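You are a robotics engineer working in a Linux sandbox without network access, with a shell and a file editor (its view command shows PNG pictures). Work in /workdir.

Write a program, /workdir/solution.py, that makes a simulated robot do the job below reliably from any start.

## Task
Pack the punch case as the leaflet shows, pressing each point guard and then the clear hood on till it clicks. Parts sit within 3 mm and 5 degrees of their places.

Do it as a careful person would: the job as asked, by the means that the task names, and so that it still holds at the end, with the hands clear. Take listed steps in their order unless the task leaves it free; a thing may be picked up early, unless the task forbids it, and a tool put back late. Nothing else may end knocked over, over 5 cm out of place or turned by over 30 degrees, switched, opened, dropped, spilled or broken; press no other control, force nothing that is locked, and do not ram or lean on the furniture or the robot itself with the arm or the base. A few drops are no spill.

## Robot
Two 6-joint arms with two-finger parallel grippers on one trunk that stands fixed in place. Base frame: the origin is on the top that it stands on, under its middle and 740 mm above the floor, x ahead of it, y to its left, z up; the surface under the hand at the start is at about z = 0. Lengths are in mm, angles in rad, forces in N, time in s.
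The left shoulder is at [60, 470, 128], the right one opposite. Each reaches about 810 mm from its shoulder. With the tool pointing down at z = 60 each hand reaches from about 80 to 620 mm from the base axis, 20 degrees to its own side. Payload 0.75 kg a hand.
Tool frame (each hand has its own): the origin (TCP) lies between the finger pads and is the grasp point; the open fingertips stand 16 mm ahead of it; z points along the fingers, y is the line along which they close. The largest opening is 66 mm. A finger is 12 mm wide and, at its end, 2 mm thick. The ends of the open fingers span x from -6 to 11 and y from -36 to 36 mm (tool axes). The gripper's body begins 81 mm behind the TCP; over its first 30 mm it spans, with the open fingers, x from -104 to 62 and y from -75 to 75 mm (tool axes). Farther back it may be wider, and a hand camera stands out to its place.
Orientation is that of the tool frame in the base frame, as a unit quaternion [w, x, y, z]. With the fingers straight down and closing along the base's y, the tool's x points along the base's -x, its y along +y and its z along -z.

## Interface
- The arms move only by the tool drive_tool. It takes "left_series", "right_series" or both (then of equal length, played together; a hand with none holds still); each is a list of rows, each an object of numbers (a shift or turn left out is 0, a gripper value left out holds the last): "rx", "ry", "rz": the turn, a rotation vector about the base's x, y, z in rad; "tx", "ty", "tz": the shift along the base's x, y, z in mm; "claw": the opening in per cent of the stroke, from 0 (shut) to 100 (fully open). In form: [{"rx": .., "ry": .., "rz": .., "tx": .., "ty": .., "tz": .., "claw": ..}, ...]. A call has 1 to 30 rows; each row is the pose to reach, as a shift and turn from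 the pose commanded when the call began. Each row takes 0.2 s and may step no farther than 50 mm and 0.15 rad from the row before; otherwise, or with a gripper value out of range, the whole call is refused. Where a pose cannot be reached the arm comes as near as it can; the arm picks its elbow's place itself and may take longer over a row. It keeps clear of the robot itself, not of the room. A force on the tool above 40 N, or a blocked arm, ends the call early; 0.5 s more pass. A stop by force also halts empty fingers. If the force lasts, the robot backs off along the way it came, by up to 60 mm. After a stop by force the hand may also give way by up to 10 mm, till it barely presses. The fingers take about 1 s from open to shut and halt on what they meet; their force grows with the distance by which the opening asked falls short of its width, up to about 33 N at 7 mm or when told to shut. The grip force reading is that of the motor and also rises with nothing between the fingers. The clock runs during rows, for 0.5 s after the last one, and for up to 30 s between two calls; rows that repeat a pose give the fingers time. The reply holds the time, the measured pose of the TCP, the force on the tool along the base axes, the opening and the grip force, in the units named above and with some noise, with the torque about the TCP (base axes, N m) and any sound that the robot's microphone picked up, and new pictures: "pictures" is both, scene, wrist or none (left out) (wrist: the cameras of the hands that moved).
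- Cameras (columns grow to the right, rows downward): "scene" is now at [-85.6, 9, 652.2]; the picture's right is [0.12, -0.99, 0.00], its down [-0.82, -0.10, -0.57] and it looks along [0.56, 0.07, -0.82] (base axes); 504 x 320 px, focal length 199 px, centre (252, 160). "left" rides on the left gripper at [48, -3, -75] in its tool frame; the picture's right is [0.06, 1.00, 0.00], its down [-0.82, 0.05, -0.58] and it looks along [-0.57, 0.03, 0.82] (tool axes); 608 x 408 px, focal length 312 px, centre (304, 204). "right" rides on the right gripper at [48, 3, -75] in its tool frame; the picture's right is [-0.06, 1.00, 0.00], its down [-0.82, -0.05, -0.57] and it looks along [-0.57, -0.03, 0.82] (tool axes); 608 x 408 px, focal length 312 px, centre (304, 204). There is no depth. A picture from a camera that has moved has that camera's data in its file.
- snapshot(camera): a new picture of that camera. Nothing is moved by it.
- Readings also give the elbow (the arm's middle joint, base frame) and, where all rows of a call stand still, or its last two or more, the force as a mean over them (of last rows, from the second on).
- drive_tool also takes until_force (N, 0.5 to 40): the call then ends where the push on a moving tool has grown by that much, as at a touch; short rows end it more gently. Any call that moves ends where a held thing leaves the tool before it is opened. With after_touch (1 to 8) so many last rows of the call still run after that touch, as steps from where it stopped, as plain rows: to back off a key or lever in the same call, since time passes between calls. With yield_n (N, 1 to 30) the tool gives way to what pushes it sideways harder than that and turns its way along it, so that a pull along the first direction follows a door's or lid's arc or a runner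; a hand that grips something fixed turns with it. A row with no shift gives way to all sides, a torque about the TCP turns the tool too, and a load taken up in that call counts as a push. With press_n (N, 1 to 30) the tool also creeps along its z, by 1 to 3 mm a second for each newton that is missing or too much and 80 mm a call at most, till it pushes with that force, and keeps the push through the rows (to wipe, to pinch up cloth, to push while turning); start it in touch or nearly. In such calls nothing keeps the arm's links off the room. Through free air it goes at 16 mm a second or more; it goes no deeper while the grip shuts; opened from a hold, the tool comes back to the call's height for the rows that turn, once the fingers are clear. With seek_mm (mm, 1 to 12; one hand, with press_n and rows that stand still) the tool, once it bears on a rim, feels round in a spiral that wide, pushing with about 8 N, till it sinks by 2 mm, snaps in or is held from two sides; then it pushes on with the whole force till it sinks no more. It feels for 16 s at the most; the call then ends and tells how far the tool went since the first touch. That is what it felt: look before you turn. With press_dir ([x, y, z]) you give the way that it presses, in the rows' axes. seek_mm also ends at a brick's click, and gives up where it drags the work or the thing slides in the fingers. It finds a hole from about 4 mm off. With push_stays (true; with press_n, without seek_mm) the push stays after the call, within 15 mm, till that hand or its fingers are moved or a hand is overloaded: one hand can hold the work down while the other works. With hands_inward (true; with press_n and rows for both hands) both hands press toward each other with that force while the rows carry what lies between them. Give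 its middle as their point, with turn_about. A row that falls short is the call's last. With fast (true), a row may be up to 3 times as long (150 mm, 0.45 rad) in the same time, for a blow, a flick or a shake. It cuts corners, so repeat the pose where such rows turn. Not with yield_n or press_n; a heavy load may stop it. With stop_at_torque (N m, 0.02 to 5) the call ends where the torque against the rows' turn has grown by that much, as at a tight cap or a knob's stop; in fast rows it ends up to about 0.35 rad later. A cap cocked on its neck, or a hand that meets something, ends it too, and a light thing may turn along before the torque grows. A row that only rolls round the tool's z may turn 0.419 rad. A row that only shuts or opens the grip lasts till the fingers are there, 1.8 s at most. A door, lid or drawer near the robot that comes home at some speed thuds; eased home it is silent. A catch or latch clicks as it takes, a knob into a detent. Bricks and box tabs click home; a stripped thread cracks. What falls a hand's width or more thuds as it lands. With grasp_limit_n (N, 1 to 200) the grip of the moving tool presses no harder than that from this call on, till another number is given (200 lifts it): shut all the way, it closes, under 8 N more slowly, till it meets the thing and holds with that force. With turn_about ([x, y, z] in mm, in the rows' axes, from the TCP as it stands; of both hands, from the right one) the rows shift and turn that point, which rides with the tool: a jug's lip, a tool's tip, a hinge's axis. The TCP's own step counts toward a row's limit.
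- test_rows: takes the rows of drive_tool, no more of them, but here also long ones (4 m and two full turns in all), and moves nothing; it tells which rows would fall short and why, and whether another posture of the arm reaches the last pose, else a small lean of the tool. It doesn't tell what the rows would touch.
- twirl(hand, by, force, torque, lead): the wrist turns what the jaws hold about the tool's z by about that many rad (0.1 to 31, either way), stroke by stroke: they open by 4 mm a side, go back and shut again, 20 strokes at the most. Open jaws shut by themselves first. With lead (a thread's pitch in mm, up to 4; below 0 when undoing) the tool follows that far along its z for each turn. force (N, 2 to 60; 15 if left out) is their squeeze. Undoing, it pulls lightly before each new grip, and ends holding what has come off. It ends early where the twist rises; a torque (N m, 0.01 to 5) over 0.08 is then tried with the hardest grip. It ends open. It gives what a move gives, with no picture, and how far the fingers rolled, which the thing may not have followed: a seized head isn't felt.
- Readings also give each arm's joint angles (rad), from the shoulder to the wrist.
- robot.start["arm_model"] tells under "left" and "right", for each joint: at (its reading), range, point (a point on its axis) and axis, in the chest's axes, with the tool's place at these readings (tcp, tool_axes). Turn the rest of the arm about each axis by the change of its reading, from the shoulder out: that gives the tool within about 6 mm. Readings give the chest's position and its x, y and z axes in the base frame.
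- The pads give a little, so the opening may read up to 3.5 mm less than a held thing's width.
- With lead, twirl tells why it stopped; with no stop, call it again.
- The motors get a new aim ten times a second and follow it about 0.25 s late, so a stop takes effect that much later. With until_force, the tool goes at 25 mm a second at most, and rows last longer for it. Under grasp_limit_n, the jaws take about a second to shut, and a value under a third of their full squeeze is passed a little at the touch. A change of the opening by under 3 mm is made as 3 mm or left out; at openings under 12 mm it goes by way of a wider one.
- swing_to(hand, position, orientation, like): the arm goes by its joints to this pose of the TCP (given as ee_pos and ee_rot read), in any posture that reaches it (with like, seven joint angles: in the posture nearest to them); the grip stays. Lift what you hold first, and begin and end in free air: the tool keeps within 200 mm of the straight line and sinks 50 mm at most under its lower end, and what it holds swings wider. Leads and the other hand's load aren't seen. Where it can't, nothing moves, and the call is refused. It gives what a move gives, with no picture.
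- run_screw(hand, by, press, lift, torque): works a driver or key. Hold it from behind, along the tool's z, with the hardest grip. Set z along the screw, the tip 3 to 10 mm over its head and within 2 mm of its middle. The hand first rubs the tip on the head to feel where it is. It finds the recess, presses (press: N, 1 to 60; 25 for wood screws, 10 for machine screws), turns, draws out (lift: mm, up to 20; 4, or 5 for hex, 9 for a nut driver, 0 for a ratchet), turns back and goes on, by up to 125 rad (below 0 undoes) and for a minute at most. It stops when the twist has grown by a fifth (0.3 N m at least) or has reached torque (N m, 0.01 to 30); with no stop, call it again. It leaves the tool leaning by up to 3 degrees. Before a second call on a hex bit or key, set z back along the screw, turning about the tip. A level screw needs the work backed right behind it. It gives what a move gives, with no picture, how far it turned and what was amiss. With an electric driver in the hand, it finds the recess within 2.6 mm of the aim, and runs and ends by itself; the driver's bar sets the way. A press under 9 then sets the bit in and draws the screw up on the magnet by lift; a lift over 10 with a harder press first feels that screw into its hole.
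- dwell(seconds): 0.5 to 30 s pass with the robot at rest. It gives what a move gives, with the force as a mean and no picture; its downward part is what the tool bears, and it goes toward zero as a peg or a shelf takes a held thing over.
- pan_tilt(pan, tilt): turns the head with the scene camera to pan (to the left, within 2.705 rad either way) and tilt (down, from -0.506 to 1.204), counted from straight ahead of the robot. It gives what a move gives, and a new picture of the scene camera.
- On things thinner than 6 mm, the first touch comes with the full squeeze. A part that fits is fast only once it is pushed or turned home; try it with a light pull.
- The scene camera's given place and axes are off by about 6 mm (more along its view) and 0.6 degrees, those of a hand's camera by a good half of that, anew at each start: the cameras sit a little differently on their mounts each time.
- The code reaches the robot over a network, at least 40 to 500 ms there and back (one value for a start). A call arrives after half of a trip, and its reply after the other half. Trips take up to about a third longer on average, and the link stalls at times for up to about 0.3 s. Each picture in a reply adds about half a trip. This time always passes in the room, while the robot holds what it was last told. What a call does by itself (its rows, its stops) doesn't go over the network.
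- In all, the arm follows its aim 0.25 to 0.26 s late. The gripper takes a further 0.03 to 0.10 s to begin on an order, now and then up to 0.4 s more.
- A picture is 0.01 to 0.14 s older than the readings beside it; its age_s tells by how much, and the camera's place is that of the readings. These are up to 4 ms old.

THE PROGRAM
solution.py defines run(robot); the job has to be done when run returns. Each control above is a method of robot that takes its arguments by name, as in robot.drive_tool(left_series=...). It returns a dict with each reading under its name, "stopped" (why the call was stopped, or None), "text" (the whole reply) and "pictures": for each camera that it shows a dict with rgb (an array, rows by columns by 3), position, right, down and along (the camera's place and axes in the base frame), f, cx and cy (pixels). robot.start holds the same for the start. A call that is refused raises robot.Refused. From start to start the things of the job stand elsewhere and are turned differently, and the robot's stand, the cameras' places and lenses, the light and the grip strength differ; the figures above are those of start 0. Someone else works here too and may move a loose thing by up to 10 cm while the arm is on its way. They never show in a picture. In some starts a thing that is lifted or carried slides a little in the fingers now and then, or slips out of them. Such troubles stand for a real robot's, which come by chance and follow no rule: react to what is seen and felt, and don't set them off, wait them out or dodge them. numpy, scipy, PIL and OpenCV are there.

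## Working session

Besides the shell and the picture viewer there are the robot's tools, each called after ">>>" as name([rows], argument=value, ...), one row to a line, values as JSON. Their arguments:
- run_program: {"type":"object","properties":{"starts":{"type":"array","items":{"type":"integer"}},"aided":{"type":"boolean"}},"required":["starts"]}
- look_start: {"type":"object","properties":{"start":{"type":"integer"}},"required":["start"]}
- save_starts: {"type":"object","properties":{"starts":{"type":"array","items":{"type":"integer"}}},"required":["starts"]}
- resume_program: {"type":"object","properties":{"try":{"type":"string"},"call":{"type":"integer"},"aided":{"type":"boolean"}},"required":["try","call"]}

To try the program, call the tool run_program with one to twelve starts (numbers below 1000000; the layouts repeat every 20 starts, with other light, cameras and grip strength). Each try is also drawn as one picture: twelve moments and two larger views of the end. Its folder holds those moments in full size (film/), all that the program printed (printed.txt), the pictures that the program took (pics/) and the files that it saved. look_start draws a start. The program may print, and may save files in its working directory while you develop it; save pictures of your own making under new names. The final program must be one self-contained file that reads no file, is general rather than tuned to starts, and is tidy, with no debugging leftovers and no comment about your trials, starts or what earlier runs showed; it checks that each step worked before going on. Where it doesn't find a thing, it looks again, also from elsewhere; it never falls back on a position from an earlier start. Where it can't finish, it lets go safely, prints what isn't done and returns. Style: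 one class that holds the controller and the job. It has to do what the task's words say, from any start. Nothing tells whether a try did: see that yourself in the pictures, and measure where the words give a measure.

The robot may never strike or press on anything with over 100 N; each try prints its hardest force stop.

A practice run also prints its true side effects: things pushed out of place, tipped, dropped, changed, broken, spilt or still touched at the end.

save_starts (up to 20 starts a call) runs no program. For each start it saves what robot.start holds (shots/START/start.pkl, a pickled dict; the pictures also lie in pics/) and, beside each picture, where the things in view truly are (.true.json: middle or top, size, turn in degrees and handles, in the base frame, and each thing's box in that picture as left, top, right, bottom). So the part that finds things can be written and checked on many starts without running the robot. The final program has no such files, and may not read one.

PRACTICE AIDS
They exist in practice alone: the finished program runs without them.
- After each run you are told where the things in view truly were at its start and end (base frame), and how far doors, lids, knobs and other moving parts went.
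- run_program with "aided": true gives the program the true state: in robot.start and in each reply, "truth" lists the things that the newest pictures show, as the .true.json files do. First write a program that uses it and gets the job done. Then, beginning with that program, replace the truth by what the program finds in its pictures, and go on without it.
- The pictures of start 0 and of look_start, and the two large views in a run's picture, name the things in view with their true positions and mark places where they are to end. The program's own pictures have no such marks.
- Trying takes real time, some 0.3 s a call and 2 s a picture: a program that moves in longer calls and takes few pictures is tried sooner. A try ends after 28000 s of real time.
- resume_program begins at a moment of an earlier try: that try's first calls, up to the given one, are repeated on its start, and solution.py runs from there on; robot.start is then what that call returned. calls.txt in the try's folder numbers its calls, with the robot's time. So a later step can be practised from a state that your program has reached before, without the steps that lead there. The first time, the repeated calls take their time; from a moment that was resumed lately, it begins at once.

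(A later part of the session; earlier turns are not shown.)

```bash
cd /workdir && cat src/o_stock.py src/p_hands.py
```

```text
    # ------------------------------------------------------------ knowing what lies where

    def take_stock(self):
        """Looks over the whole table and finds the leaflet, the hood and every part anew."""
        self.views = []
        for arm in self.arms:
            self.park(self.other(arm))
            self.survey(arm, 8)
        self.park(self.arms[1])
        self.leaflet = find_leaflet(self.views)
        if len(self.done) >= LAST and self.find_in(LAST, self.views):
            self.hood = None
            return
        self.hood, self.loose = None, []
        for index, slot in enumerate(SLOTS[:LAST]):
            views = views_of(slot.centre + (slot.kind in PUNCHES) * 12 * UP, self.views, self.scenery(), 6)
            if index not in self.packed or not self.still_there(self.packed[index], views, *self.packed.values()):
                if slot.on is None or slot.on in self.packed:
                    self.find_in(index, views)
                if index not in self.packed:
                    self.done.discard(index)
        self.hood = find_hood(self.views, self.leaflet, self.scenery())
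        self.loose = find_parts(self.views, self.scenery())
        for part in self.loose:
            part.views = views_of(part.centre, self.views, self.scenery(part), 3)

    def find_in(self, index, views):
        """Books the slot's thing as packed, be it not yet pressed home, if the pictures show it there."""
        slot = SLOTS[index]
        self.packed.pop(index, None)
        blockers = self.scenery(*self.packed.values(), self.hood) if index == LAST else self.scenery()
        found = [fit_pose(new_thing(slot.kind, slot.centre + height * UP, slot.axes), views,
                          spread_of(1.5, [1, 1, 3]), (3, 2, 1.5, 1), blockers) for height in (0, 4, 8)]
        thing = max(found, key=lambda thing: thing.support)
        self.found_in = thing
        if thing.support > 0.4 and norm((thing.centre - slot.centre)[:2]) < 3 and angle(thing.axes[:, 2], UP) < 5 * DEG:
            self.packed[index] = thing
        return index in self.packed

    def still_there(self, thing, views, *without):
        """False if the pictures show the thing's place without it."""
        check = fit_pose(Bag(**vars(thing)), views, spread_of(2, 1), (2.5, 1.5), self.scenery(thing, *without))
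        self.still_seen = (check.support, check.sought)
        return check.sought < 14 or check.support > 0.25

    def inspect(self, part):
        """Looks closely at a loose part: what it is, how it lies, and which end is its top."""
        options = rests(PUNCHES, 0, 90) if part.kind in PUNCHES else rests([part.kind], 0, 55, 90)
        views, earlier, shown = [], part.views[:3], np.zeros(2)

        def merit(ways):
            ends = (np.clip(ways @ part.axes[:, 2:] * [-1, 1], 0, 0.8) ** 2 / (1 + 2 * shown)).max(1) + 0.02
            return (ends if part.kind in GUARDS else norm(ways[:, :2])) * (0.2 + freshness(ways, part.centre, views))

        for _ in range(4):
            view = self.look_at(self.arms, part, (120, 200), merit)
            if not view:
                break
            views.append(view)
            spot = part.centre + part.kind.pieces[0][2] * part.axes[:, 2]
            seen = identify(spot, options, views + earlier, self.scenery(part))
            if not seen or not self.still_there(seen, [view], part):
                raise Lost(f"the {part.kind.name} is not where it was")
            part.kind, part.centre, part.axes, part.support = seen.kind, seen.centre, seen.axes, seen.support
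            part.views, sure = views + earlier[:1], True
            if part.kind in GUARDS:
                bore, shown = hollowness(part, views, self.scenery(part))
                self.facing_seen = (bore, shown)
                bore = np.where(shown > 0.4, bore, 0.06)
                sure = bore.max() > 0.2 or shown.min() > 1 or (shown.max() > 1 and len(views) > 1 and not lies(part))
                if bore[1] > bore[0]:
                    part.axes, shown = part.axes @ rot_y(np.pi), shown[::-1]
            if sure and len(part.views) > 1:
                return
        if not views:
            raise Stuck(f"cannot get a look at the {part.kind.name}")

    def inspect_hood(self):
        """Looks at the loose hood from three sides."""
        hood, views = self.hood, []
        if not hood:
            raise Lost("the hood is not to be seen")
        for _ in range(3):
            self.look_round(hood, views)
        seen = hood_near(hood.centre, lengthwise(hood), lies(hood), views, self.scenery(hood))
        if not seen:
            raise Lost("the hood is not where it was")
        hood.centre, hood.support, hood.views = seen.centre, seen.support, views
        hood.axes = seen.axes @ rot_y(np.pi * (seen.axes[:, 2] @ hood.axes[:, 2] < 0))
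        return hood

    # ------------------------------------------------------------ planning moves

    def chance(self, shape):
        """After setbacks choices are partly left to chance, so that another way gets tried."""
        return self.random.normal(0, min(self.setbacks, 3), shape)

    def choices(self, thing, pose, *without):
        """For both arms and every hold, how well the hand can have the thing at this pose."""
        solids = self.scenery(thing, *without) + out_of_bounds(self.world)
        return [stances(arm, pose, holds, solids, 0, self.chance) for arm in self.arms for holds in holds_of(thing.kind)]

    def ease(self, thing, pose):
        """The worth of the best hold on a thing at this pose."""
        return max(some.worth.max() for some in self.choices(thing, pose))

    def free_spots(self, thing, count, along=np.zeros(3)):
        """Level places on the board or the table with much room for the thing, which reaches so far along."""
        reach = (HOOD.size[0] if thing.kind is HOOD else thing.kind.half) + 14
        spots = np.stack(grid(np.arange(-210, 121, 10.0), np.arange(-350, 351, 10.0), [0.0]), -1)
        line = np.linspace(-1, 1, 7 if along.any() else 1)[:, None] * along
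        heights = ground(spots[:, None] + (line[:, None] + reach * heading(np.arange(8) * np.pi / 4)).reshape(-1, 3))
        spots[:, 2] = heights.max(1)
        room = np.min([gap_to(solid, spots[:, None] + line + height * UP).min(1) for height in (8, 70)
                       for solid in off_floor(self.scenery(thing)) + out_of_bounds(self.world)], 0)
        worth = np.minimum(room, reach + 55) - 0.04 * norm(spots[:, :2]) + 0.5 * spots[:, 2]
        ahead = spots @ self.world.axes[0] + self.world.origin[0] > 80
        able, chosen = (np.ptp(heights, axis=1) == 0) & (room > reach + 8) & ahead, []
        while able.any() and len(chosen) < count:
            chosen.append(spots[able][worth[able].argmax()])
            able &= norm(spots - chosen[-1]) > 110
        return chosen

    def resting_places(self, thing):
        """Free places where the thing may be stood or laid down."""
        kind, turns = thing.kind, rot_z(np.arange(8) * np.pi / 4)
        if kind is HOOD:
            return [Bag(centre=spot + kind.half * UP, axes=axes) for axes in turns[:4]
                    for spot in self.free_spots(thing, 3, 85 * axes[:, 1])]
        ways = [(np.eye(3), kind.half)] + [(axes @ rot_y(np.pi / 2), kind.radius) for axes in turns if kind is not CANISTER]
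        return [Bag(centre=spot + height * UP, axes=axes) for spot in self.free_spots(thing, 5) for axes, height in ways]

    def plan(self, thing, slot, *without):
        """The next move for a thing: to its slot, or else to a place from which it is better taken."""
        here, there = self.choices(thing, thing, *without), self.choices(thing, lowest_pose(slot), *without)
        best = best_move(here, there)
        if best:
            best.to = slot
        if (best and best.worth > 14) or max(some.worth.max() for some in here) == -np.inf:
            return best
        for place in self.resting_places(thing):
            between = self.choices(thing, place, *without)
            first, second = best_move(here, between), best_move(between, there)
            if first:
                both = (first.worth, second.worth if second else -60)
                first.to, first.worth = place, 0.7 * min(both) + 0.3 * max(both) - 12 + 4 * place.axes[2, 2]
                best = first if not best or first.worth > best.worth else best
        return best

    def target(self, arm, places):
        """The best pose at one of these places for the thing as it now sits in the fingers; or None."""
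        holds = Bag(centre=arm.hold.centre[None], axes=arm.hold.axes[None], width=arm.hold.width,
                    rolls=holds_of(arm.held.kind)[0].rolls)
        solids = self.scenery() + out_of_bounds(self.world)
        ways = [(stances(arm, lowest_pose(place), holds, solids, 2, self.chance), place) for place in places]
        ways = [(way.worth[0] - 0.01 * norm(place.centre - arm.held.centre), way, place) for way, place in ways]
        worth, way, place = max(ways, key=lambda row: row[0], default=(-np.inf, None, None))
        return Bag(centre=place.centre.copy(), axes=way.axes[0]) if worth > -np.inf else None

    # ------------------------------------------------------------ taking and putting

    def hover(self, arm, tcp, axes, **options):
        """Travels to a pose of the tool; the other arm leaves first if it is close to there."""
        goal, other = joints_for(arm, tcp, axes), self.other(arm)
        if joint_room(goal) < -0.08:
            raise Stuck("out of reach")
        if self.room(arm, goal, solids=arm_solids(true_arm(other, other.q), STROKE))[0] < 35:
            self.park(other)
        self.travel(arm, goal, **options)

    def take(self, thing, move):
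        """Grips the thing and lifts it."""
        arm, hold, roll = move.arm, move.hold, thing.axes.T @ move.axes
        pads = hold.centre + thing.kind.grip_at * hold.axes[:, 2]
        tcp, axes = tool_for(thing.centre, thing.axes @ roll, hold.centre, hold.axes)
        rise = max(top_of(thing) + 26 - tcp[2], 28)
        self.hover(arm, tcp + rise * way_out(axes), axes, opening=hold.width + 24, pictures="wrist")
        view = self.view_from(arm)
        if not self.still_there(thing, [view]):
            raise Lost(f"the {thing.kind.name} is not where it was")
        fit_pose(thing, thing.views + [view], rest_spread(thing), (1.5, 1), self.scenery(thing))
        tcp, axes = tool_for(thing.centre, thing.axes @ roll, hold.centre, hold.axes)
        self.slide(arm, tcp + 0.7 * rise * way_out(axes), axes, opening=hold.width + GAPE + 4 * (thing.kind is HOOD))
        self.settle(arm, tcp + 0.7 * rise * way_out(axes), axes, pads, 1.5, 3, 2 * DEG)
        self.slide(arm, tcp + 3 * way_out(axes), axes)
        self.settle(arm, tcp, axes, pads, 0.8, 0.7, 1.2 * DEG if thing.kind is HOOD else 2 * DEG)
        self.grip(arm, 0)
        self.grip(arm, 0)
        if not -3.6 < arm.opening - hold.width < 1:
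            raise Lost(f"the fingers did not close on the {thing.kind.name}")
        now, was = true_arm(arm, arm.q), thing.centre
        squared = np.array([0, 1, 0] if abs(hold.axes[1, 2]) > 0.5 else [1, 0, 1])
        arm.held, arm.hold = thing, Bag(centre=(was - now.tcp) @ now.axes * [1, 0, 1], width=hold.width,
                                        axes=align(hold.axes[:, 2], thing.axes[:, 2] @ now.axes * squared) @ hold.axes)
        self.slide(arm, now.tcp + 40 * UP, now.axes, pictures="wrist")
        self.glance(arm)
        risen = (self.in_hand(arm).centre - was)[2]
        if risen < 6:
            self.let_go(arm)
            raise Lost(f"the {thing.kind.name} slid through the fingers")
        if risen < 30:
            self.slide(arm, now.tcp + (78 - risen) * UP, now.axes)

    def see_hold(self, arm, views):
        """The held thing's pose, from the hand's own picture and any others taken in its present pose."""
        thing, tool = self.in_hand(arm), true_arm(arm, arm.q)
        if arm.opening < 3:
            raise Lost(f"the {thing.kind.name} has slipped out")
        seen = held_hood(thing, tool, views[0]) if thing.kind is HOOD else held_part(thing, tool, views, self.scenery())
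        return seen, norm(seen.centre - thing.centre) > 3 or angle(seen.axes[:, 2], thing.axes[:, 2]) > 6 * DEG

    def glance(self, arm):
        """Checks the hold in the hand's last picture, and measures it if it seems to have slid. True if it has."""
        return self.see_hold(arm, [self.view_from(arm)])[1] and self.watch(arm)

    def watch(self, arm):
        """Measures the hold; a part's also with the other hand, from across the fingers. True if it has slid."""
        thing, across = self.in_hand(arm), true_arm(arm, arm.q).axes[:, 1]
        points = skin(thing)
        points = np.repeat(points, np.where(points[:, 2] < thing.centre[2] - 2, 4, 1), 0)
        side = thing.kind is not HOOD and self.look_at([self.other(arm)], thing, (150, 300),
                                                       lambda ways: 0.05 + (ways @ across) ** 2, 26, points)
        seen, slid = self.see_hold(arm, [self.picture(arm)] + ([side] if side else []))
        now = true_arm(arm, arm.q)
        arm.hold.centre, arm.hold.axes = (seen.centre - now.tcp) @ now.axes, now.axes.T @ seen.axes
        return slid

    def dip(self, arm, q, depth):
        """The step of the shoulder, which moves most smoothly, that lowers the tool by the depth."""
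        return np.eye(6)[1] * depth / -jacobian(arm.hand, q)[2, 1]

    def lower(self, arm, depth):
        self.follow(arm, np.linspace(arm.q, arm.q + self.dip(arm, arm.q, depth), int(abs(depth) / 2.5) + 2)[1:], free=False)

    def descend(self, arm, depth):
        """Lowers the tool in short steps till something bears it, by this depth at most."""
        for _ in range(int(depth / 4.5)):
            before = self.fingertip(arm)[2]
            self.lower(arm, 5)
            if self.fingertip(arm)[2] > before - 2.5:
                break

    def over(self, arm, target, height):
        """The tool's pose that holds the thing at this height over its target."""
        return tool_for(target.centre + height * UP, target.axes, arm.hold.centre, arm.hold.axes)

    def height(self, arm, target):
        return self.in_hand(arm).centre[2] - target.centre[2]

    def sink(self, arm, target, heights):
        """Lowers the held thing through these heights over its target, till something bears it."""
        for height in heights:
            self.slide(arm, *self.over(arm, target, height), step=3, free=False)
            if self.height(arm, target) > height + 2.5:
                break

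    def bring(self, arm, choices, height):
        """Takes the held thing to this height over a place from the first list that suits its hold.

        The hold is measured on the way, and the way is planned anew if the thing has slid.
        """
        for _ in range(4):
            target = next(filter(None, (self.target(arm, places) for places in choices)), None)
            if not target:
                raise Stuck(f"the {arm.held.kind.name} sits badly in the fingers")
            self.hover(arm, *self.over(arm, target, height + 25), pictures="wrist")
            if not self.glance(arm):
                self.slide(arm, *self.over(arm, target, height))
                if not self.watch(arm):
                    return target
        raise Stuck(f"the {arm.held.kind.name} keeps sliding in the fingers")

    def set_down(self, arm, place=None):
        """Puts the held thing down on this level place, or on or just over another if that suits the hold no longer."""
        others = [[Bag(centre=some.centre + gap * UP, axes=some.axes) for some in self.resting_places(arm.held)]
                  for gap in (0, 5, 12)]
        target = self.bring(arm, [[place]] * bool(place) + others, 14)
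        self.slide(arm, *self.over(arm, target, 7))
        self.settle(arm, *self.over(arm, target, 5), arm.hold.centre, 2, 1, (0.7 if arm.held.kind is HOOD else 1.2) * DEG)
        self.lower(arm, self.height(arm, target) + 1.5)
        self.let_go(arm)

    def insert(self, arm, slot):
        """Brings the held thing into its slot from above, as far as it goes freely. If it bears on a rim, it pecks about."""
        thing, target = arm.held, self.bring(arm, [[slot]], slot.free + 7)
        if slot.free > slot.entry:
            self.settle(arm, *self.over(arm, target, slot.free + 7), arm.hold.centre, 1.2, 3, 0.7 * DEG)
            self.slide(arm, *self.over(arm, target, slot.entry + 7))
            self.watch(arm)
        across = unit(cross(true_arm(arm, arm.q).axes[:, 1], UP))
        for attempt, (aside, along) in enumerate(PECKS):
            if attempt % 4 == 1 and self.watch(arm):
                target = self.bring(arm, [[slot]], slot.entry + 7) if slot.free == slot.entry else target
            target.centre = slot.centre + aside * across + along * cross(UP, across)
            q = joints_for(arm, *self.over(arm, target, slot.entry))
            above = true_arm(arm, q - self.dip(arm, q, 3))
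            foot = arm.hold.centre - thing.kind.half * arm.hold.axes[:, 2]
            self.settle(arm, above.tcp, above.axes, foot, 0.35, 1.2, 0.35 * DEG if thing.kind is HOOD else 1 * DEG)
            self.lower(arm, self.height(arm, target) - slot.entry + 8)
            if self.height(arm, target) < slot.entry - 4:
                self.sink(arm, target, slot.steps)
                return self.let_go(arm)
            self.lower(arm, -8)
        raise Stuck(f"the {thing.kind.name} does not go in")

    def let_go(self, arm):
        """Opens the fingers a little and draws them up."""
        thing, now = self.in_hand(arm), true_arm(arm, arm.q)
        self.follow(arm, arm.q, free=False)
        self.grip(arm, arm.hold.width + GAPE)
        arm.held, thing.views = None, []
        self.slide(arm, now.tcp + max(top_of(thing) + 30 - now.tcp[2], 30) * way_out(now.axes), now.axes)

    def touch(self, point, depth):
        """Lowers shut fingertips onto a point and aims them this far below it. Returns the arm."""
        arm = min(self.arms, key=lambda arm: norm(true_arm(arm, arm.q).shoulder - point))
        away = point - true_arm(arm, arm.q).shoulder
        for lean in np.arange(0, 25, 4) * DEG:
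            axes = tool_axes(np.arctan2(away[1], away[0]), lean)
            tcp = point - axes @ FINGERTIP
            if joints_for(arm, tcp, axes)[2] > 1.15:
                break
        self.hover(arm, tcp + 28 * UP, axes, opening=2)
        self.slide(arm, tcp + 7 * UP, axes)
        self.settle(arm, tcp + 5 * UP, axes, FINGERTIP, 0.8, 1.5, 2 * DEG)
        self.lower(arm, self.fingertip(arm)[2] - point[2] + depth)
        return arm

    def fingertip(self, arm, point=FINGERTIP):
        now = true_arm(arm, arm.q)
        return now.tcp + now.axes @ point

    def rise(self, arm, height):
        now = true_arm(arm, arm.q)
        self.slide(arm, now.tcp + height * way_out(now.axes), now.axes)

    def press(self, thing, slot):
        """Presses on the top of the thing in a slot, harder and harder, till it clicks or must be home."""
        top = thing.centre + thing.kind.half * thing.axes[:, 2] + max((slot.centre - thing.centre)[2] + 1, 0) * UP
        arm, clicks = self.touch(top, 1), self.clicks
        touching, give = arm.aim, self.push(arm, arm.q, FINGERTIP, -UP)
        for force in range(6, 37 if slot.snaps else 12, 5):
            aim = touching + force * give
            going = self.drive([(arm, np.vstack([np.linspace(arm.aim, aim, 5)[1:], [aim] * 3]))])
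            if self.clicks > clicks or not going:
                break
        self.drive([(arm, np.linspace(arm.aim, touching - self.dip(arm, arm.q, 3), 7)[1:])])
        self.rise(arm, 35)
```

```bash
cd /workdir && cat src/r_hood.py src/t_job.py src/z_run.py
```

```text
    # ------------------------------------------------------------ standing the hood up

    def upright_hood(self):
        """Finds the hood, and turns it over till it stands on its open side."""
        for _ in range(6):
            hood = self.inspect_hood()
            if not hood.facing:
                hood.axes = hood.axes @ rot_y(0 if self.closed_on_top(hood) else np.pi)
                hood.facing = True
            if hood.axes[2, 2] > 0.9:
                return hood
            self.swing_hood(hood, self.plan_swing(hood))
        raise Stuck("the hood cannot be stood up")

    def closed_on_top(self, hood):
        """Whether the hood's z points to its closed side: felt if it stands, else judged from its sides."""
        if lies(hood):
            views = hood.views
            for _ in range(3):
                views += filter(None, [self.look_at(self.arms, hood, (220, 320), lambda ways: np.abs(ways @ hood.axes[:, 2])
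                                                    * ways[:, 2] * (0.1 + freshness(ways, hood.centre, views)))])
            self.side_seen = closed_side(hood, views, off_floor(self.scenery(hood)))
            return self.side_seen > 0
        top = hood.centre + HOOD.half * UP
        arm = self.touch(top, 8)
        closed = self.fingertip(arm)[2] > top[2] - 4
        self.rise(arm, 40)
        return closed == (hood.axes[2, 2] > 0)

    def best_pinch(self, swing, solids):
        """The way to hold the hands that leaves the most room for this swing of the hood, with its worth."""
        rows, ends, best = np.vstack(swing.legs)[::4], np.array([swing.legs[0][0], swing.legs[-1][-1]]), (-np.inf, None)
        for pinch in PINCHES:
            cost = 5 * (pinch.lean + abs(pinch.skew) + abs(pinch.tip)) - 30 * pinch.roll - self.chance(())
            q = [np.vstack([joints_for(arm, *pinch_pose(arm.hand, pinch, some, out)[:2]) for some, out in
                            ((rows, 0), (ends, 15), (ends + 50 * RISE, 15))]) for arm in self.arms]
            least, needed = min(14, 100 * joint_room(np.array(q)).min() + 5), max(3, best[0] + cost)
            for arm, path in zip(self.arms, q):
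                if least > needed:
                    least = min(least, self.room(arm, path, self.balls(arm, STROKE), solids).min())
            if least > needed and swings_free(pinch, swing):
                best = (least - cost, pinch)
        return best

    def plan_swing(self, hood):
        """The best way to turn the hood a quarter turn towards upright, and to a place from which it can be fitted."""
        solids, plans = self.scenery(hood) + out_of_bounds(self.world), []
        fitted = self.choices(hood, lowest_pose(SLOTS[LAST]))
        for top in [UP] if lies(hood) else np.array([[1.0, 0, 0], [-1.0, 0, 0]]):
            for spot in (None, *STANDING_SPOTS):
                swing = swing_of(hood, top, spot)
                rows, balls = np.vstack(swing.legs), held_balls(HOOD, -swing.pivot, np.eye(3))
                middles = rows[:, None, :3] + balls[:, :3] @ back(swing.axes(rows))
                room = np.min([gap_to(solid, middles) - balls[:, 3] for solid in off_floor(solids)], (0, 2))
                if room.min() < -4 or room[rows[:, 4] == 1].min() < 4 or np.ptp(ground(middles[-1])) > 0:
                    continue
                worth, swing.pinch = self.best_pinch(swing, solids)
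                if swing.pinch:
                    standing = Bag(centre=rows[-1, :3] * [1, 1, 0] + (ground(rows[-1, :3]) + HOOD.half) * UP, axes=rot_z(rows[-1, 3]))
                    onward = best_move(self.choices(hood, standing), fitted)
                    worth += 0.4 * (min(onward.worth, 25) if onward else -20) - 0.01 * norm(rows[-1, :2] - rows[0, :2])
                    plans.append((worth, swing))
        if not plans:
            raise Stuck("no room to take the hood by its ends")
        return max(plans, key=lambda plan: plan[0])[1]

    def both(self, pinch, rows, forces, out=0.0):
        """Takes both hands along rows of the pivot's way, squeezing with these forces. Returns where the pads are."""
        aims, corners, forces = [], [], np.interp(np.arange(len(rows) + 4), [0, len(rows)], forces)
        for arm in self.arms:
            tcp, axes, corner = pinch_pose(arm.hand, pinch, rows, out)
            path, inward = joints_for(arm, tcp, axes), SIDE[arm.hand] * rot_z(rows[:, 3])[..., 1]
            pushes = np.array([self.push(arm, q, corner, way) for q, way in zip(path, inward)])
            aims.append((arm, self.leads(arm, path)[0] + forces[:, None] * pushes[[0, *range(len(rows)), -1, -1, -1]]))
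            corners.append(corner)
        if not self.drive(aims):
            raise Stuck(self.trouble)
        return np.array([self.fingertip(arm, corner) for arm, corner in zip(self.arms, corners)])

    def swing_hood(self, hood, swing):
        """Lifts the hood between the hands, so that it swings round, and lowers it till it stands."""
        pinch, row, views = swing.pinch, swing.legs[0][0], []
        for arm in self.arms:
            self.hover(arm, *pinch_pose(arm.hand, pinch, row + 50 * RISE, 15)[:2], opening=STROKE, pictures="wrist")
            views.append(self.view_from(arm))
        if not self.still_there(hood, views):
            raise Lost("the hood is not where it was")
        for arm in self.arms:
            self.slide(arm, *pinch_pose(arm.hand, pinch, row + 2 * RISE, 12)[:2])
            self.settle(arm, *pinch_pose(arm.hand, pinch, row, 7), 1.2, 1.2, 2 * DEG)
        self.both(pinch, np.array([row] * 6), (0, 0), np.linspace(6, 0, 6)[:, None])
        pads = self.both(pinch, np.array([row] * 6), (0, SQUEEZE))

        def holds():
            return abs(norm(pads[0] - pads[1]) - 2 * HOOD.size[1]) < 6

        for leg in swing.legs:
            if holds():
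                pads, row = self.both(pinch, leg, (SQUEEZE, SQUEEZE)), leg[-1]
        while holds() and (pads[:, 2] - row[2]).min() < 5 and row[2] > ground(row[:3]) + 20:
            pads, row = self.both(pinch, np.linspace(row, row - 4 * RISE, 3), (SQUEEZE, SQUEEZE)), row - 4 * RISE
        held, row = holds(), np.r_[row[:2], pads[:, 2].mean(), row[3:]]
        self.both(pinch, np.array([row] * 4), (SQUEEZE, 0))
        self.both(pinch, np.array([row] * 6), (0, 0), np.linspace(1, 15, 6)[:, None])
        if held:
            end = swing.legs[-1][-1]
            self.hood = new_thing(HOOD, end[:3] - swing.axes(end) @ swing.pivot, swing.axes(end))
            self.hood.facing = lies(self.hood)
        for arm in self.arms:
            arm.aim_known = False
            self.slide(arm, *pinch_pose(arm.hand, pinch, row + 50 * RISE, 15)[:2])
        if not held:
            raise Lost("the hood is not between the hands")

    def level_hood(self, slot):
        """Feels whether one end of the hood rides on the foot, and if so wiggles it that way till it drops."""
        top = slot.centre + [0, 40, HOOD.half]
        arm = self.touch(top + 14 * UP, -3)
        self.descend(arm, 23)
        proud, now, steps = self.fingertip(arm)[2] - top[2], true_arm(arm, arm.q), np.arange(1, 25)
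        if proud > 4.5:
            shifts = np.c_[3 * np.sin(steps * np.pi / 4), 0.6 * steps * np.sign(proud - slot.entry / 2), 0 * steps]
            aims = self.leads(arm, joints_for(arm, now.tcp + shifts, now.axes))[0]
            self.drive([(arm, aims + self.push(arm, arm.q, FINGERTIP, -10 * UP))])
        self.rise(arm, 35)

    # ------------------------------------------------------------ the job

    def next_part(self, kind):
        """The loose part of this kind that is best taken, looked at closely."""
        looked = []
        while True:
            parts = [part for part in self.loose if part.kind is kind]
            doubtful = [part for part in self.loose if kind in PUNCHES and part.kind in PUNCHES
                        and not any(part is other for other in looked)]
            if not parts and not doubtful:
                raise Lost(f"no {kind.name} is to be seen")
            part = (max(parts, key=lambda part: max(self.ease(part, part), -20) + 20 * part.support) if parts
                    else min(doubtful, key=lambda part: part.support))
            self.inspect(part)
            looked.append(part)
            if part.kind is kind:
                return part

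    def make_room(self, thing, slot):
        """Moves the neighbour out of the way that keeps the hands from a thing."""
        near = [other for other in [self.hood, *self.loose] if other and other is not thing]
        near.sort(key=lambda other: gap_to(solids_of(other)[0], thing.centre))
        other = next((other for other in near[:3] if self.plan(thing, slot, other)), near[0] if near else None)
        if other is None:
            raise Stuck(f"no way to take the {thing.kind.name}")
        if other is self.hood:
            self.upright_hood()
        else:
            self.inspect(other)
        here, moves = self.choices(other, other), []
        for place in self.resting_places(other):
            move = best_move(here, self.choices(other, place))
            if move and norm(place.centre - thing.centre) > 130:
                moves.append((move.worth + 0.2 * min(self.elbow_room(other, place), 120), move, place))
        if not moves:
            raise Stuck(f"no way to move the {other.kind.name} aside")
        _, move, place = max(moves, key=lambda row: row[0])
        self.take(other, move)
        self.set_down(move.arm, place)

    def elbow_room(self, thing, place):
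        """How far the thing would be, at this place, from the case and the other loose parts."""
        solid = solids_of(new_thing(thing.kind, place.centre, place.axes))[0]
        return gap_to(solid, np.vstack([HOLES, *(part.centre for part in self.loose if part is not thing)])).min()

    def check(self, index):
        """Looks at a slot from two sides and returns the thing in it."""
        slot, views = SLOTS[index], []
        for _ in range(4):
            self.look_round(self.packed.get(index) or new_thing(slot.kind, slot.centre, slot.axes), views)
            if len(views) > 1 and self.find_in(index, views):
                return self.packed[index]
        raise Lost(f"the {slot.kind.name} is not in its place")

    def fill(self, index):
        """Gets a slot's part into it, by way of other places where it can't go there at once."""
        slot = SLOTS[index]
        for _ in range(6):
            if index in self.packed:
                break
            thing = self.upright_hood() if index == LAST else self.next_part(slot.kind)
            move = self.plan(thing, slot)
            if not move:
                self.make_room(thing, slot)
                continue
            self.take(thing, move)
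            if move.to is not slot:
                self.set_down(move.arm, move.to)
                continue
            self.clicks = 0
            self.insert(move.arm, slot)
            self.loose = [other for other in self.loose if other is not thing]
            self.packed[index], self.hood = thing, None if index == LAST else self.hood
        for attempt in range(3):
            if index == LAST and not self.clicks:
                self.level_hood(slot)
            proud = (self.check(index).centre - slot.centre)[2]
            if proud < 2 and (self.clicks or not slot.snaps or (attempt == 2 and proud < 0.3)):
                self.clicks = 0
                return self.done.add(index)
            if attempt < 2:
                self.press(self.packed[index], slot)
        raise Stuck(f"the {slot.kind.name} does not go home")

    def come_clear(self, arm):
        """Backs a hand out of whatever it was doing, and puts down what it still holds."""
        if arm.held and arm.opening < 3:
            arm.held = None
        if not arm.held:
            self.grip(arm, arm.opening + GAPE)
        if self.room(arm, arm.q)[0] < 20:
            self.rise(arm, 45 + (SLOTS[LAST].free if arm.held and arm.held.kind is HOOD else 0))
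        if arm.held:
            self.set_down(arm)

    def let_down(self, arm):
        """Lowers what the hand holds where it is, till something bears it, and lets go."""
        if arm.held:
            self.descend(arm, 350)
            self.let_go(arm)

    def recover(self):
        """Frees both hands after a setback."""
        for arm in sorted(self.arms, key=lambda arm: bool(arm.held)):
            for step in (self.come_clear, self.come_clear, self.let_down):
                if self.attempt(step, arm):
                    break

    def attempt(self, step, *things):
        """Runs a step. False, with a word on why, if it could not be done."""
        try:
            step(*things)
        except self.troubles as trouble:
            print(f"setback: {trouble}")
            return False
        return True

    def advance(self):
        """Fills the next slot. At first and after a setback it looks over the table before."""
        if not self.world.origin.any():
            self.find_world()
        if self.setbacks or not self.views:
            self.take_stock()
        self.fill(min(set(range(len(SLOTS))) - self.done))

    def pack(self):
        """Fills the slots in the leaflet's order, and sends the arms home."""
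        while len(self.done) < len(SLOTS) and self.setbacks <= PATIENCE:
            self.setbacks = 0 if self.attempt(self.advance) else self.setbacks + 1
            if self.setbacks:
                self.recover()
        for arm in self.arms:
            self.attempt(self.park, arm)
        missing = [slot.kind.name for index, slot in enumerate(SLOTS) if index not in self.done]
        print("not done: " + ", ".join(missing) if missing else "the case is packed")


def run(robot):
    Packer(robot).pack()
```

```bash
cd /workdir && cat dev/t72.py dev/off.py dev/harness.py && cat tr.sh && ls runs | tail -30 && head -50 truth.txt
```

```text
from off import *
import re
def packer(run,n=None):
    R=load(run);p=Packer.__new__(Packer);p.random=np.random.default_rng(0);p.world=R.world;p.arms=R.arms
    for a in p.arms:a.world=R.world;a.held=None;a.sights=[]
    p.leaflet,p.hood,p.loose,p.packed=None,None,[],{};p.views=R.shots[:16];p.done=set();p.setbacks=0
    p.leaflet=find_leaflet(p.views);p.hood=find_hood(p.views,p.leaflet,p.scenery());p.loose=find_parts(p.views,p.scenery())
    if n:
        e=R.log[n][2]
        for a in p.arms:a.q=read_joints(a.hand,e);a.opening=e[a.hand+'_opening']
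    return R,p
if __name__=='__main__':
    R,p=packer('028_start17',140)
    for a in p.arms:
        print(a.hand,a.q,true_arm(a,a.q).tcp,true_arm(a,a.q).axes[:,2],p.room(a,a.q),p.room(a,PARKED),joint_room(a.q))
        print(p.route(a,PARKED,16))
    a=p.arms[1]
    path=np.linspace(a.q,PARKED,12);print(p.room(a,path),true_arm(a,path).tcp)
    for s in p.solids(a):
        r=p.room(a,a.q,solids=[s])
        if r<39:print(r,s.centre,s.half)
import sys,glob,pickle,time
import numpy as np
from PIL import Image
np.set_printoptions(precision=2,suppress=True,linewidth=170)
for f in sorted(glob.glob('/workdir/src/[a-l]_*.py')): exec(compile(open(f).read(),f,'exec'))
exec(compile(''.join(open(f).read() for f in sorted(glob.glob('/workdir/src/[m-y]_*.py'))),'cls','exec'))
def load(run):
    d=sorted(glob.glob(f'/workdir/runs/{run}'))[-1];R=pickle.load(open(d+'/log.pkl','rb'));R.dir=d
    for v in R.shots:
        if v.raw.ndim<3: v.raw=cv2.imdecode(v.raw,1)
        if not hasattr(v,'screens'): v.screens=[]
        v.arm=R.arms[HANDS.index(v.hand)];v.rgb=cv2.GaussianBlur(v.raw.astype(np.float32)/255,(0,0),.7);v.clear=finger_mask(v.arm,v.opening);v.rings=ring_mask(v)
    for a in R.arms:
        if not hasattr(a,'gain'):a.gain=(BOARD_COLOUR/np.median([c for c in (board_colour(v) for v in R.shots if v.arm is a) if c is not None],0)).astype(np.float32)
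    return R
RUNS=[r.split('/')[-1] for r in sorted(glob.glob('/workdir/runs/01[01]_*'))]

# ---- development harness
import sys, pickle, time, traceback, builtins
np.set_printoptions(precision=2, suppress=True, linewidth=170)
class Tap:
    def __init__(s, robot):
        start = robot.start if len(robot.start.get('pictures') or ()) == 3 else robot.drive_tool(left_series=[{'tx': 0}], right_series=[{'tx': 0}], pictures='both')
        s._r = robot; s.start = start; s.Refused = robot.Refused; s.log = [('start', {}, robot.start)]; s.n = 0
    def __getattr__(s, name):
        def call(**k):
            t = time.time(); r = getattr(s._r, name)(**k); s.n += 1
            e = {a: b for a, b in r.items() if a != 'pictures'}; e['_dt'] = time.time() - t
            if name == 'pan_tilt': e['pictures'] = r['pictures']
            s.log.append((name, {}, e))
            if r.get('stopped'): say('STOPPED', r['stopped'])
            for l in r.get('text', '').split('\n'):
                if l and not l.startswith(('left', 'right', 'clock', 'chest', 'head', 'stop', 'picture', 'truth', 'hardest')): say('TEXT', l[:160])
            return r
        return call
LOG = open('trace.txt', 'w'); TAP = [None]
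def say(*a):
    builtins.print(TAP[0].n if TAP[0] else 0, *a, file=LOG, flush=True)
def slim(v):
    d = dict(vars(v)); d.pop('rgb', None); d.pop('clear', None); d.pop('rings', None); d['hand'] = d.pop('arm').hand; return Bag(**d)
class Dev(Packer):
    def __init__(s, robot):
        TAP[0] = Tap(robot); s.shots = []; s.marks = []
        super().__init__(TAP[0])
    def view_from(s, arm):
        v = super().view_from(arm); v.raw = s.reply['pictures'][arm.hand]['rgb']; v.n = s.robot.n
        v.fit = arm.fit.copy(); v.truth = s.reply.get('truth'); d = slim(v); d.raw = cv2.imencode('.png', d.raw)[1]; del v.raw; s.shots.append(d)
        at, ax = true_camera(arm, arm.q)
        say('view', len(s.shots) - 1, arm.hand, v.located, v.agreement, 'off %.2f deg' % np.degrees(norm(turn_of(v.axes @ ax.T))), v.at - at)
        return v
    def dump(s):
        arms = [Bag(**{k: x for k, x in vars(a).items() if k not in ('sights',)}) for a in s.arms]
        pickle.dump(Bag(log=s.robot.log, shots=s.shots, arms=arms, world=s.world, marks=s.marks), open('log.pkl', 'wb'))
def run(robot):
    p = Dev(robot); t = time.time(); c = time.process_time()
    try: experiment(p)
    except Exception: say(traceback.format_exc()); builtins.print(traceback.format_exc()[-150:])
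    finally: p.dump(); say('real %.0f cpu %.0f' % (time.time() - t, time.process_time() - c))
def wrap(name, after=None):
    base = getattr(Packer, name)
    def f(s, *a, **k):
        r = base(s, *a, **k)
        if after: after(s, r, *a, **k)
        return r
    setattr(Dev, name, f)
def tilt(ax): return np.degrees(angle(ax[:, 2], UP))
def _hold(s, r, arm, views):
    t, t0 = r[0], s.in_hand(arm); T = true_arm(arm, arm.q).axes
    say('hold n%d' % len(views), r[1], 'd %s turn %s sup %.2f/%d' % (((t.centre - t0.centre) @ T).round(1), np.degrees(turn_of(align(t0.axes[:, 2], t.axes[:, 2])) @ T).round(1), t.support, getattr(t, 'sought', 0)), 'open', arm.opening)
    s.marks.append(('hold', [k for k, v in enumerate(s.shots) if any(v.n == w.n for w in views)], t.kind.name, t.centre.copy(), t.axes.copy(), t0.centre.copy(), t0.axes.copy()))
wrap('see_hold', _hold)
def _settle(s, r, arm, tcp, axes, point=np.zeros(3), *a, **k):
    now = true_arm(arm, arm.q); say('settle %.2f' % r, tcp + axes @ point - now.tcp - now.axes @ point)
wrap('settle', _settle)
def _lower(s, r, arm, depth, **k):
    if not arm.held: return
    t = s.in_hand(arm); say('lower %.1f foot' % depth, t.centre - t.kind.half * t.axes[:, 2], 'tilt %.1f' % tilt(t.axes), 'F', s.reply[arm.hand + '_ft_force'])
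wrap('lower', _lower)
wrap('inspect', lambda s, r, part: say('inspected', part.kind.name, part.centre, part.axes[:, 2], '%.2f' % part.support, *(s.facing_seen if part.kind in GUARDS else ())))
wrap('grip', lambda s, r, arm, o, **k: o is not None and say('grip', o, '->', arm.opening, s.reply[arm.hand + '_grasp_force']))
def say_move(s, m, part, goal, *w):
    say('MOVE', part.kind.name, m and '%s w%.0f lean %.0f wd %.0f %s' % (m.arm.hand, m.worth, np.degrees(np.arctan2(m.hold.axes[0, 2], -m.hold.axes[2, 2])), m.hold.width, 'direct' if m.to is goal else ('via', m.to.centre, m.to.axes[:, 2])))
wrap('plan', say_move)
def _sink(s, r, arm, place, heights):
    t = s.in_hand(arm); say('sunk', t.centre - place.centre, 'tilt %.1f' % tilt(t.axes), s.reply[arm.hand + '_ft_force'])
wrap('sink', _sink)
def _in(s, r, index, views):
    t = s.found_in; say('IN', index, index in s.packed, t.centre - SLOTS[index].centre, 'tilt %.1f sup %.2f/%d' % (tilt(t.axes), t.support, t.sought))
wrap('find_in', _in)
def _stock(s, r):
    for t in [s.leaflet, s.hood] + s.loose: say('stock', t and (t.kind.name + ' %s %s %.2f' % (t.centre.round(), t.axes[:, 2].round(1), t.support)))
wrap('take_stock', _stock)
def _drive(s, r, aims, *a, **k):
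    s.robot.log[-1][2]['_aims'] = [a.aim.copy() for a in s.arms]
    if sys._getframe(2).f_code.co_name == 'press':
        arm = aims[0][0]; now = true_arm(arm, arm.q); say('  tip', now.tcp + now.axes @ FINGERTIP, s.reply[arm.hand + '_ft_force'], 'lag', (1000 * (arm.aim - arm.q - droop(arm.hand, arm.q) - arm.sag)).round())
wrap('drive', _drive)

def _still(s, r, thing, views, *w):
    if not r or thing.kind is HOOD: say('still', thing.kind.name, r, len(views), '%.2f/%d' % s.still_seen)
wrap('still_there', _still)
wrap('inspect_hood', lambda s, r: say('hood', r.centre, r.axes[:, 2], 'yaw %.1f sup %.2f' % (np.degrees(lengthwise(r)), r.support)))
wrap('closed_on_top', lambda s, r, h: say('closed', r, lies(h) and s.side_seen))
wrap('plan_swing', lambda s, r, h: say('SWING', r.pivot, r.legs[-1][-1], {k: round(x / DEG) for k, x in vars(r.pinch).items()}))
wrap('both', lambda s, r, plan, rows, f, *a: say('both', f, rows[-1], *r, 'gap %.1f' % norm(r[0] - r[1]), s.reply['left_ft_force'], s.reply['right_ft_force']))
wrap('touch', lambda s, r, point, d: say('touch', point, d, s.fingertip(r)))
def _fill(s, index):
    say('=== slot', index); Packer.fill(s, index)
Dev.fill = _fill
def print(*a):
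    if sys.exc_info()[1]: say('SETBACK', *a, [f.name for f in traceback.extract_tb(sys.exc_info()[2]) if f.name not in ('f', '_fill')][1:])
    else: say('PRINT', *a)
    builtins.print(*a)
wrap('descend', lambda s, r, arm, d: say('descended', s.fingertip(arm), s.reply[arm.hand + '_ft_force']))
wrap('level_hood', lambda s, r, slot: say('levelled'))
_detour = detour
def detour(*a):
    t = time.process_time(); r = _detour(*a); say('DETOUR', r and len(r), '%.1f s' % (time.process_time() - t)); return r
#!/bin/bash
# tr.sh RUN FROM TO : trace lines between two call numbers, squeezed
awk -v a=$2 -v b=$3 '$1 ~ /^[0-9]+$/ && $1>=a && $1<=b' /workdir/runs/$1/trace.txt | grep -v -E "${4:- view }" | sed -e 's/  */ /g; s/\[ /[/g; s/ \]/]/g' | cut -c1-170
019_start12
019_start15
019_start9
020_start14
021_start14
022_start14
023_start14
024_start14
025_start14
026_start14
027_start9
028_start10
028_start15
028_start16
028_start17
028_start4
028_start6
029_start6
030_start20
030_start21
030_start22
030_start23
030_start25
030_start27
030_start28
030_start29
030_start31
030_start32
030_start33
030_start37
--- 0
   case foot              [290.0, 10.0, 27.0] [220.0, 58.0, 30.0] yaw -90.0 tilt 0 [12.0, 42.0] 
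   clear case hood        [395.0, 10.0, 53.0] [213.0, 51.0, 81.0] yaw -90.0 tilt 0 [12.0, 93.0] 
   green point guard      [324.0, -263.0, 24.0] [20.0, 20.0, 23.0] yaw -16.0 tilt 0 [12.0, 35.0] 
   green point guard      [328.0, -179.0, 24.0] [20.0, 20.0, 23.0] yaw 23.0 tilt 0 [12.0, 35.0] 
   large order punch      [393.0, 242.0, 47.0] [20.0, 20.0, 70.0] yaw -75.0 tilt 0 [12.0, 82.0] 
   large order punch      [407.0, 166.0, 47.0] [20.0, 20.0, 70.0] yaw 115.0 tilt 0 [12.0, 82.0] 
   medium order punch     [264.0, 263.0, 48.0] [17.0, 17.0, 70.0] yaw -90.0 tilt 0 [13.0, 83.0] 
   medium order punch     [316.0, 167.0, 48.0] [17.0, 17.0, 70.0] yaw -90.0 tilt 0 [13.0, 83.0] 
   punch case board       [310.0, 10.0, 11.0] [580.0, 260.0, 22.0] yaw -90.0 tilt 0 [0.0, 22.0] 
   punch case leaflet     [575.0, 10.0, 133.0] [420.0, 193.0, 265.0] yaw -90.0 tilt 0 [0.0, 265.0] 
   red point guard        [154.0, -38.0, 7.0] [14.0, 14.0, 23.0] yaw 150.0 tilt 90 [-1.0, 15.0] 
   silica gel canister    [463.0, -103.0, 20.0] [22.0, 22.0, 48.0] yaw -157.0 tilt 61 [-2.0, 43.0] 
   small order punch      [264.0, 167.0, 48.0] [14.0, 14.0, 70.0] yaw -90.0 tilt 0 [13.0, 83.0] 
   small order punch      [316.0, 215.0, 48.0] [14.0, 14.0, 70.0] yaw -90.0 tilt 0 [13.0, 83.0] 
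   yellow point guard     [162.0, -142.0, 8.0] [17.0, 17.0, 23.0] yaw -9.0 tilt 90 [0.0, 17.0] 
   yellow point guard     [398.0, -166.0, 20.0] [17.0, 17.0, 23.0] yaw -96.0 tilt 90 [12.0, 29.0] 
--- 1
   case foot              [190.0, 10.0, 27.0] [220.0, 58.0, 30.0] yaw -90.0 tilt 0 [12.0, 42.0] 
   clear case hood        [295.0, 10.0, 53.0] [213.0, 51.0, 81.0] yaw -90.0 tilt 0 [12.0, 93.0] 
   green point guard      [249.0, -272.0, 24.0] [20.0, 20.0, 23.0] yaw 18.0 tilt 0 [12.0, 35.0] 
   green point guard      [286.0, -125.0, 24.0] [20.0, 20.0, 23.0] yaw 107.0 tilt 0 [12.0, 35.0] 
   large order punch      [231.0, 292.0, 47.0] [20.0, 20.0, 70.0] yaw -93.0 tilt 0 [12.0, 82.0] 
   large order punch      [338.0, 183.0, 47.0] [20.0, 20.0, 70.0] yaw -39.0 tilt 0 [12.0, 82.0] 
   medium order punch     [164.0, 263.0, 48.0] [17.0, 17.0, 70.0] yaw -90.0 tilt 0 [13.0, 83.0] 
   medium order punch     [216.0, 167.0, 48.0] [17.0, 17.0, 70.0] yaw -90.0 tilt 0 [13.0, 83.0] 
   punch case leaflet     [468.0, -7.0, 133.0] [420.0, 193.0, 265.0] yaw -90.0 tilt 0 [0.0, 265.0] 
   red point guard        [93.0, -342.0, 7.0] [14.0, 14.0, 23.0] yaw -101.0 tilt 90 [-2.0, 16.0] 
   red point guard        [129.0, 138.0, 19.0] [14.0, 14.0, 23.0] yaw 15.0 tilt 90 [12.0, 26.0] 
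   silica gel canister    [335.0, -147.0, 36.0] [22.0, 22.0, 48.0] yaw -65.0 tilt 0 [12.0, 60.0] 
   small order punch      [164.0, 167.0, 48.0] [14.0, 14.0, 70.0] yaw -90.0 tilt 0 [13.0, 83.0] 
   small order punch      [216.0, 215.0, 48.0] [14.0, 14.0, 70.0] yaw -90.0 tilt 0 [13.0, 83.0] 
   yellow point guard     [99.0, -210.0, 20.0] [17.0, 17.0, 23.0] yaw 152.0 tilt 90 [12.0, 29.0] 
   yellow point guard     [217.0, -164.0, 20.0] [17.0, 17.0, 23.0] yaw 17.0 tilt 90 [12.0, 29.0] 
--- 2
   case foot              [290.0, 10.0, 27.0] [220.0, 58.0, 30.0] yaw -90.0 tilt 0 [12.0, 42.0] 
   clear case hood        [395.0, 10.0, 53.0] [213.0, 51.0, 81.0] yaw -90.0 tilt 0 [12.0, 93.0] 
   green point guard      [344.0, -61.0, 24.0] [20.0, 20.0, 23.0] yaw -105.0 tilt 0 [12.0, 35.0] 
   green point guard      [362.0, -255.0, 24.0] [20.0, 20.0, 23.0] yaw -56.0 tilt 0 [12.0, 35.0] 
   large order punch      [375.0, 285.0, 47.0] [20.0, 20.0, 70.0] yaw -121.0 tilt 0 [12.0, 82.0] 
   large order punch      [406.0, 221.0, 47.0] [20.0, 20.0, 70.0] yaw 109.0 tilt 0 [12.0, 82.0] 
   medium order punch     [264.0, 263.0, 48.0] [17.0, 17.0, 70.0] yaw -90.0 tilt 0 [13.0, 83.0] 
   medium order punch     [316.0, 167.0, 48.0] [17.0, 17.0, 70.0] yaw -90.0 tilt 0 [13.0, 83.0] 
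   punch case board       [310.0, 10.0, 11.0] [580.0, 260.0, 22.0] yaw -90.0 tilt 0 [0.0, 22.0] 
   red point guard        [195.0, -177.0, 19.0] [14.0, 14.0, 23.0] yaw -167.0 tilt 90 [12.0, 26.0] 
   red point guard        [252.0, -297.0, 7.0] [14.0, 14.0, 23.0] yaw -55.0 tilt 90 [-3.0, 16.0] 
   silica gel canister    [429.0, -177.0, 36.0] [22.0, 22.0, 48.0] yaw 142.0 tilt 0 [12.0, 60.0] 
   small order punch      [264.0, 167.0, 48.0] [14.0, 14.0, 70.0] yaw -90.0 tilt 0 [13.0, 83.0] 
   small order punch      [316.0, 215.0, 48.0] [14.0, 14.0, 70.0] yaw -90.0 tilt 0 [13.0, 83.0] 
   yellow point guard     [207.0, 73.0, 20.0] [17.0, 17.0, 23.0] yaw -78.0 tilt 90 [12.0, 29.0] 
```

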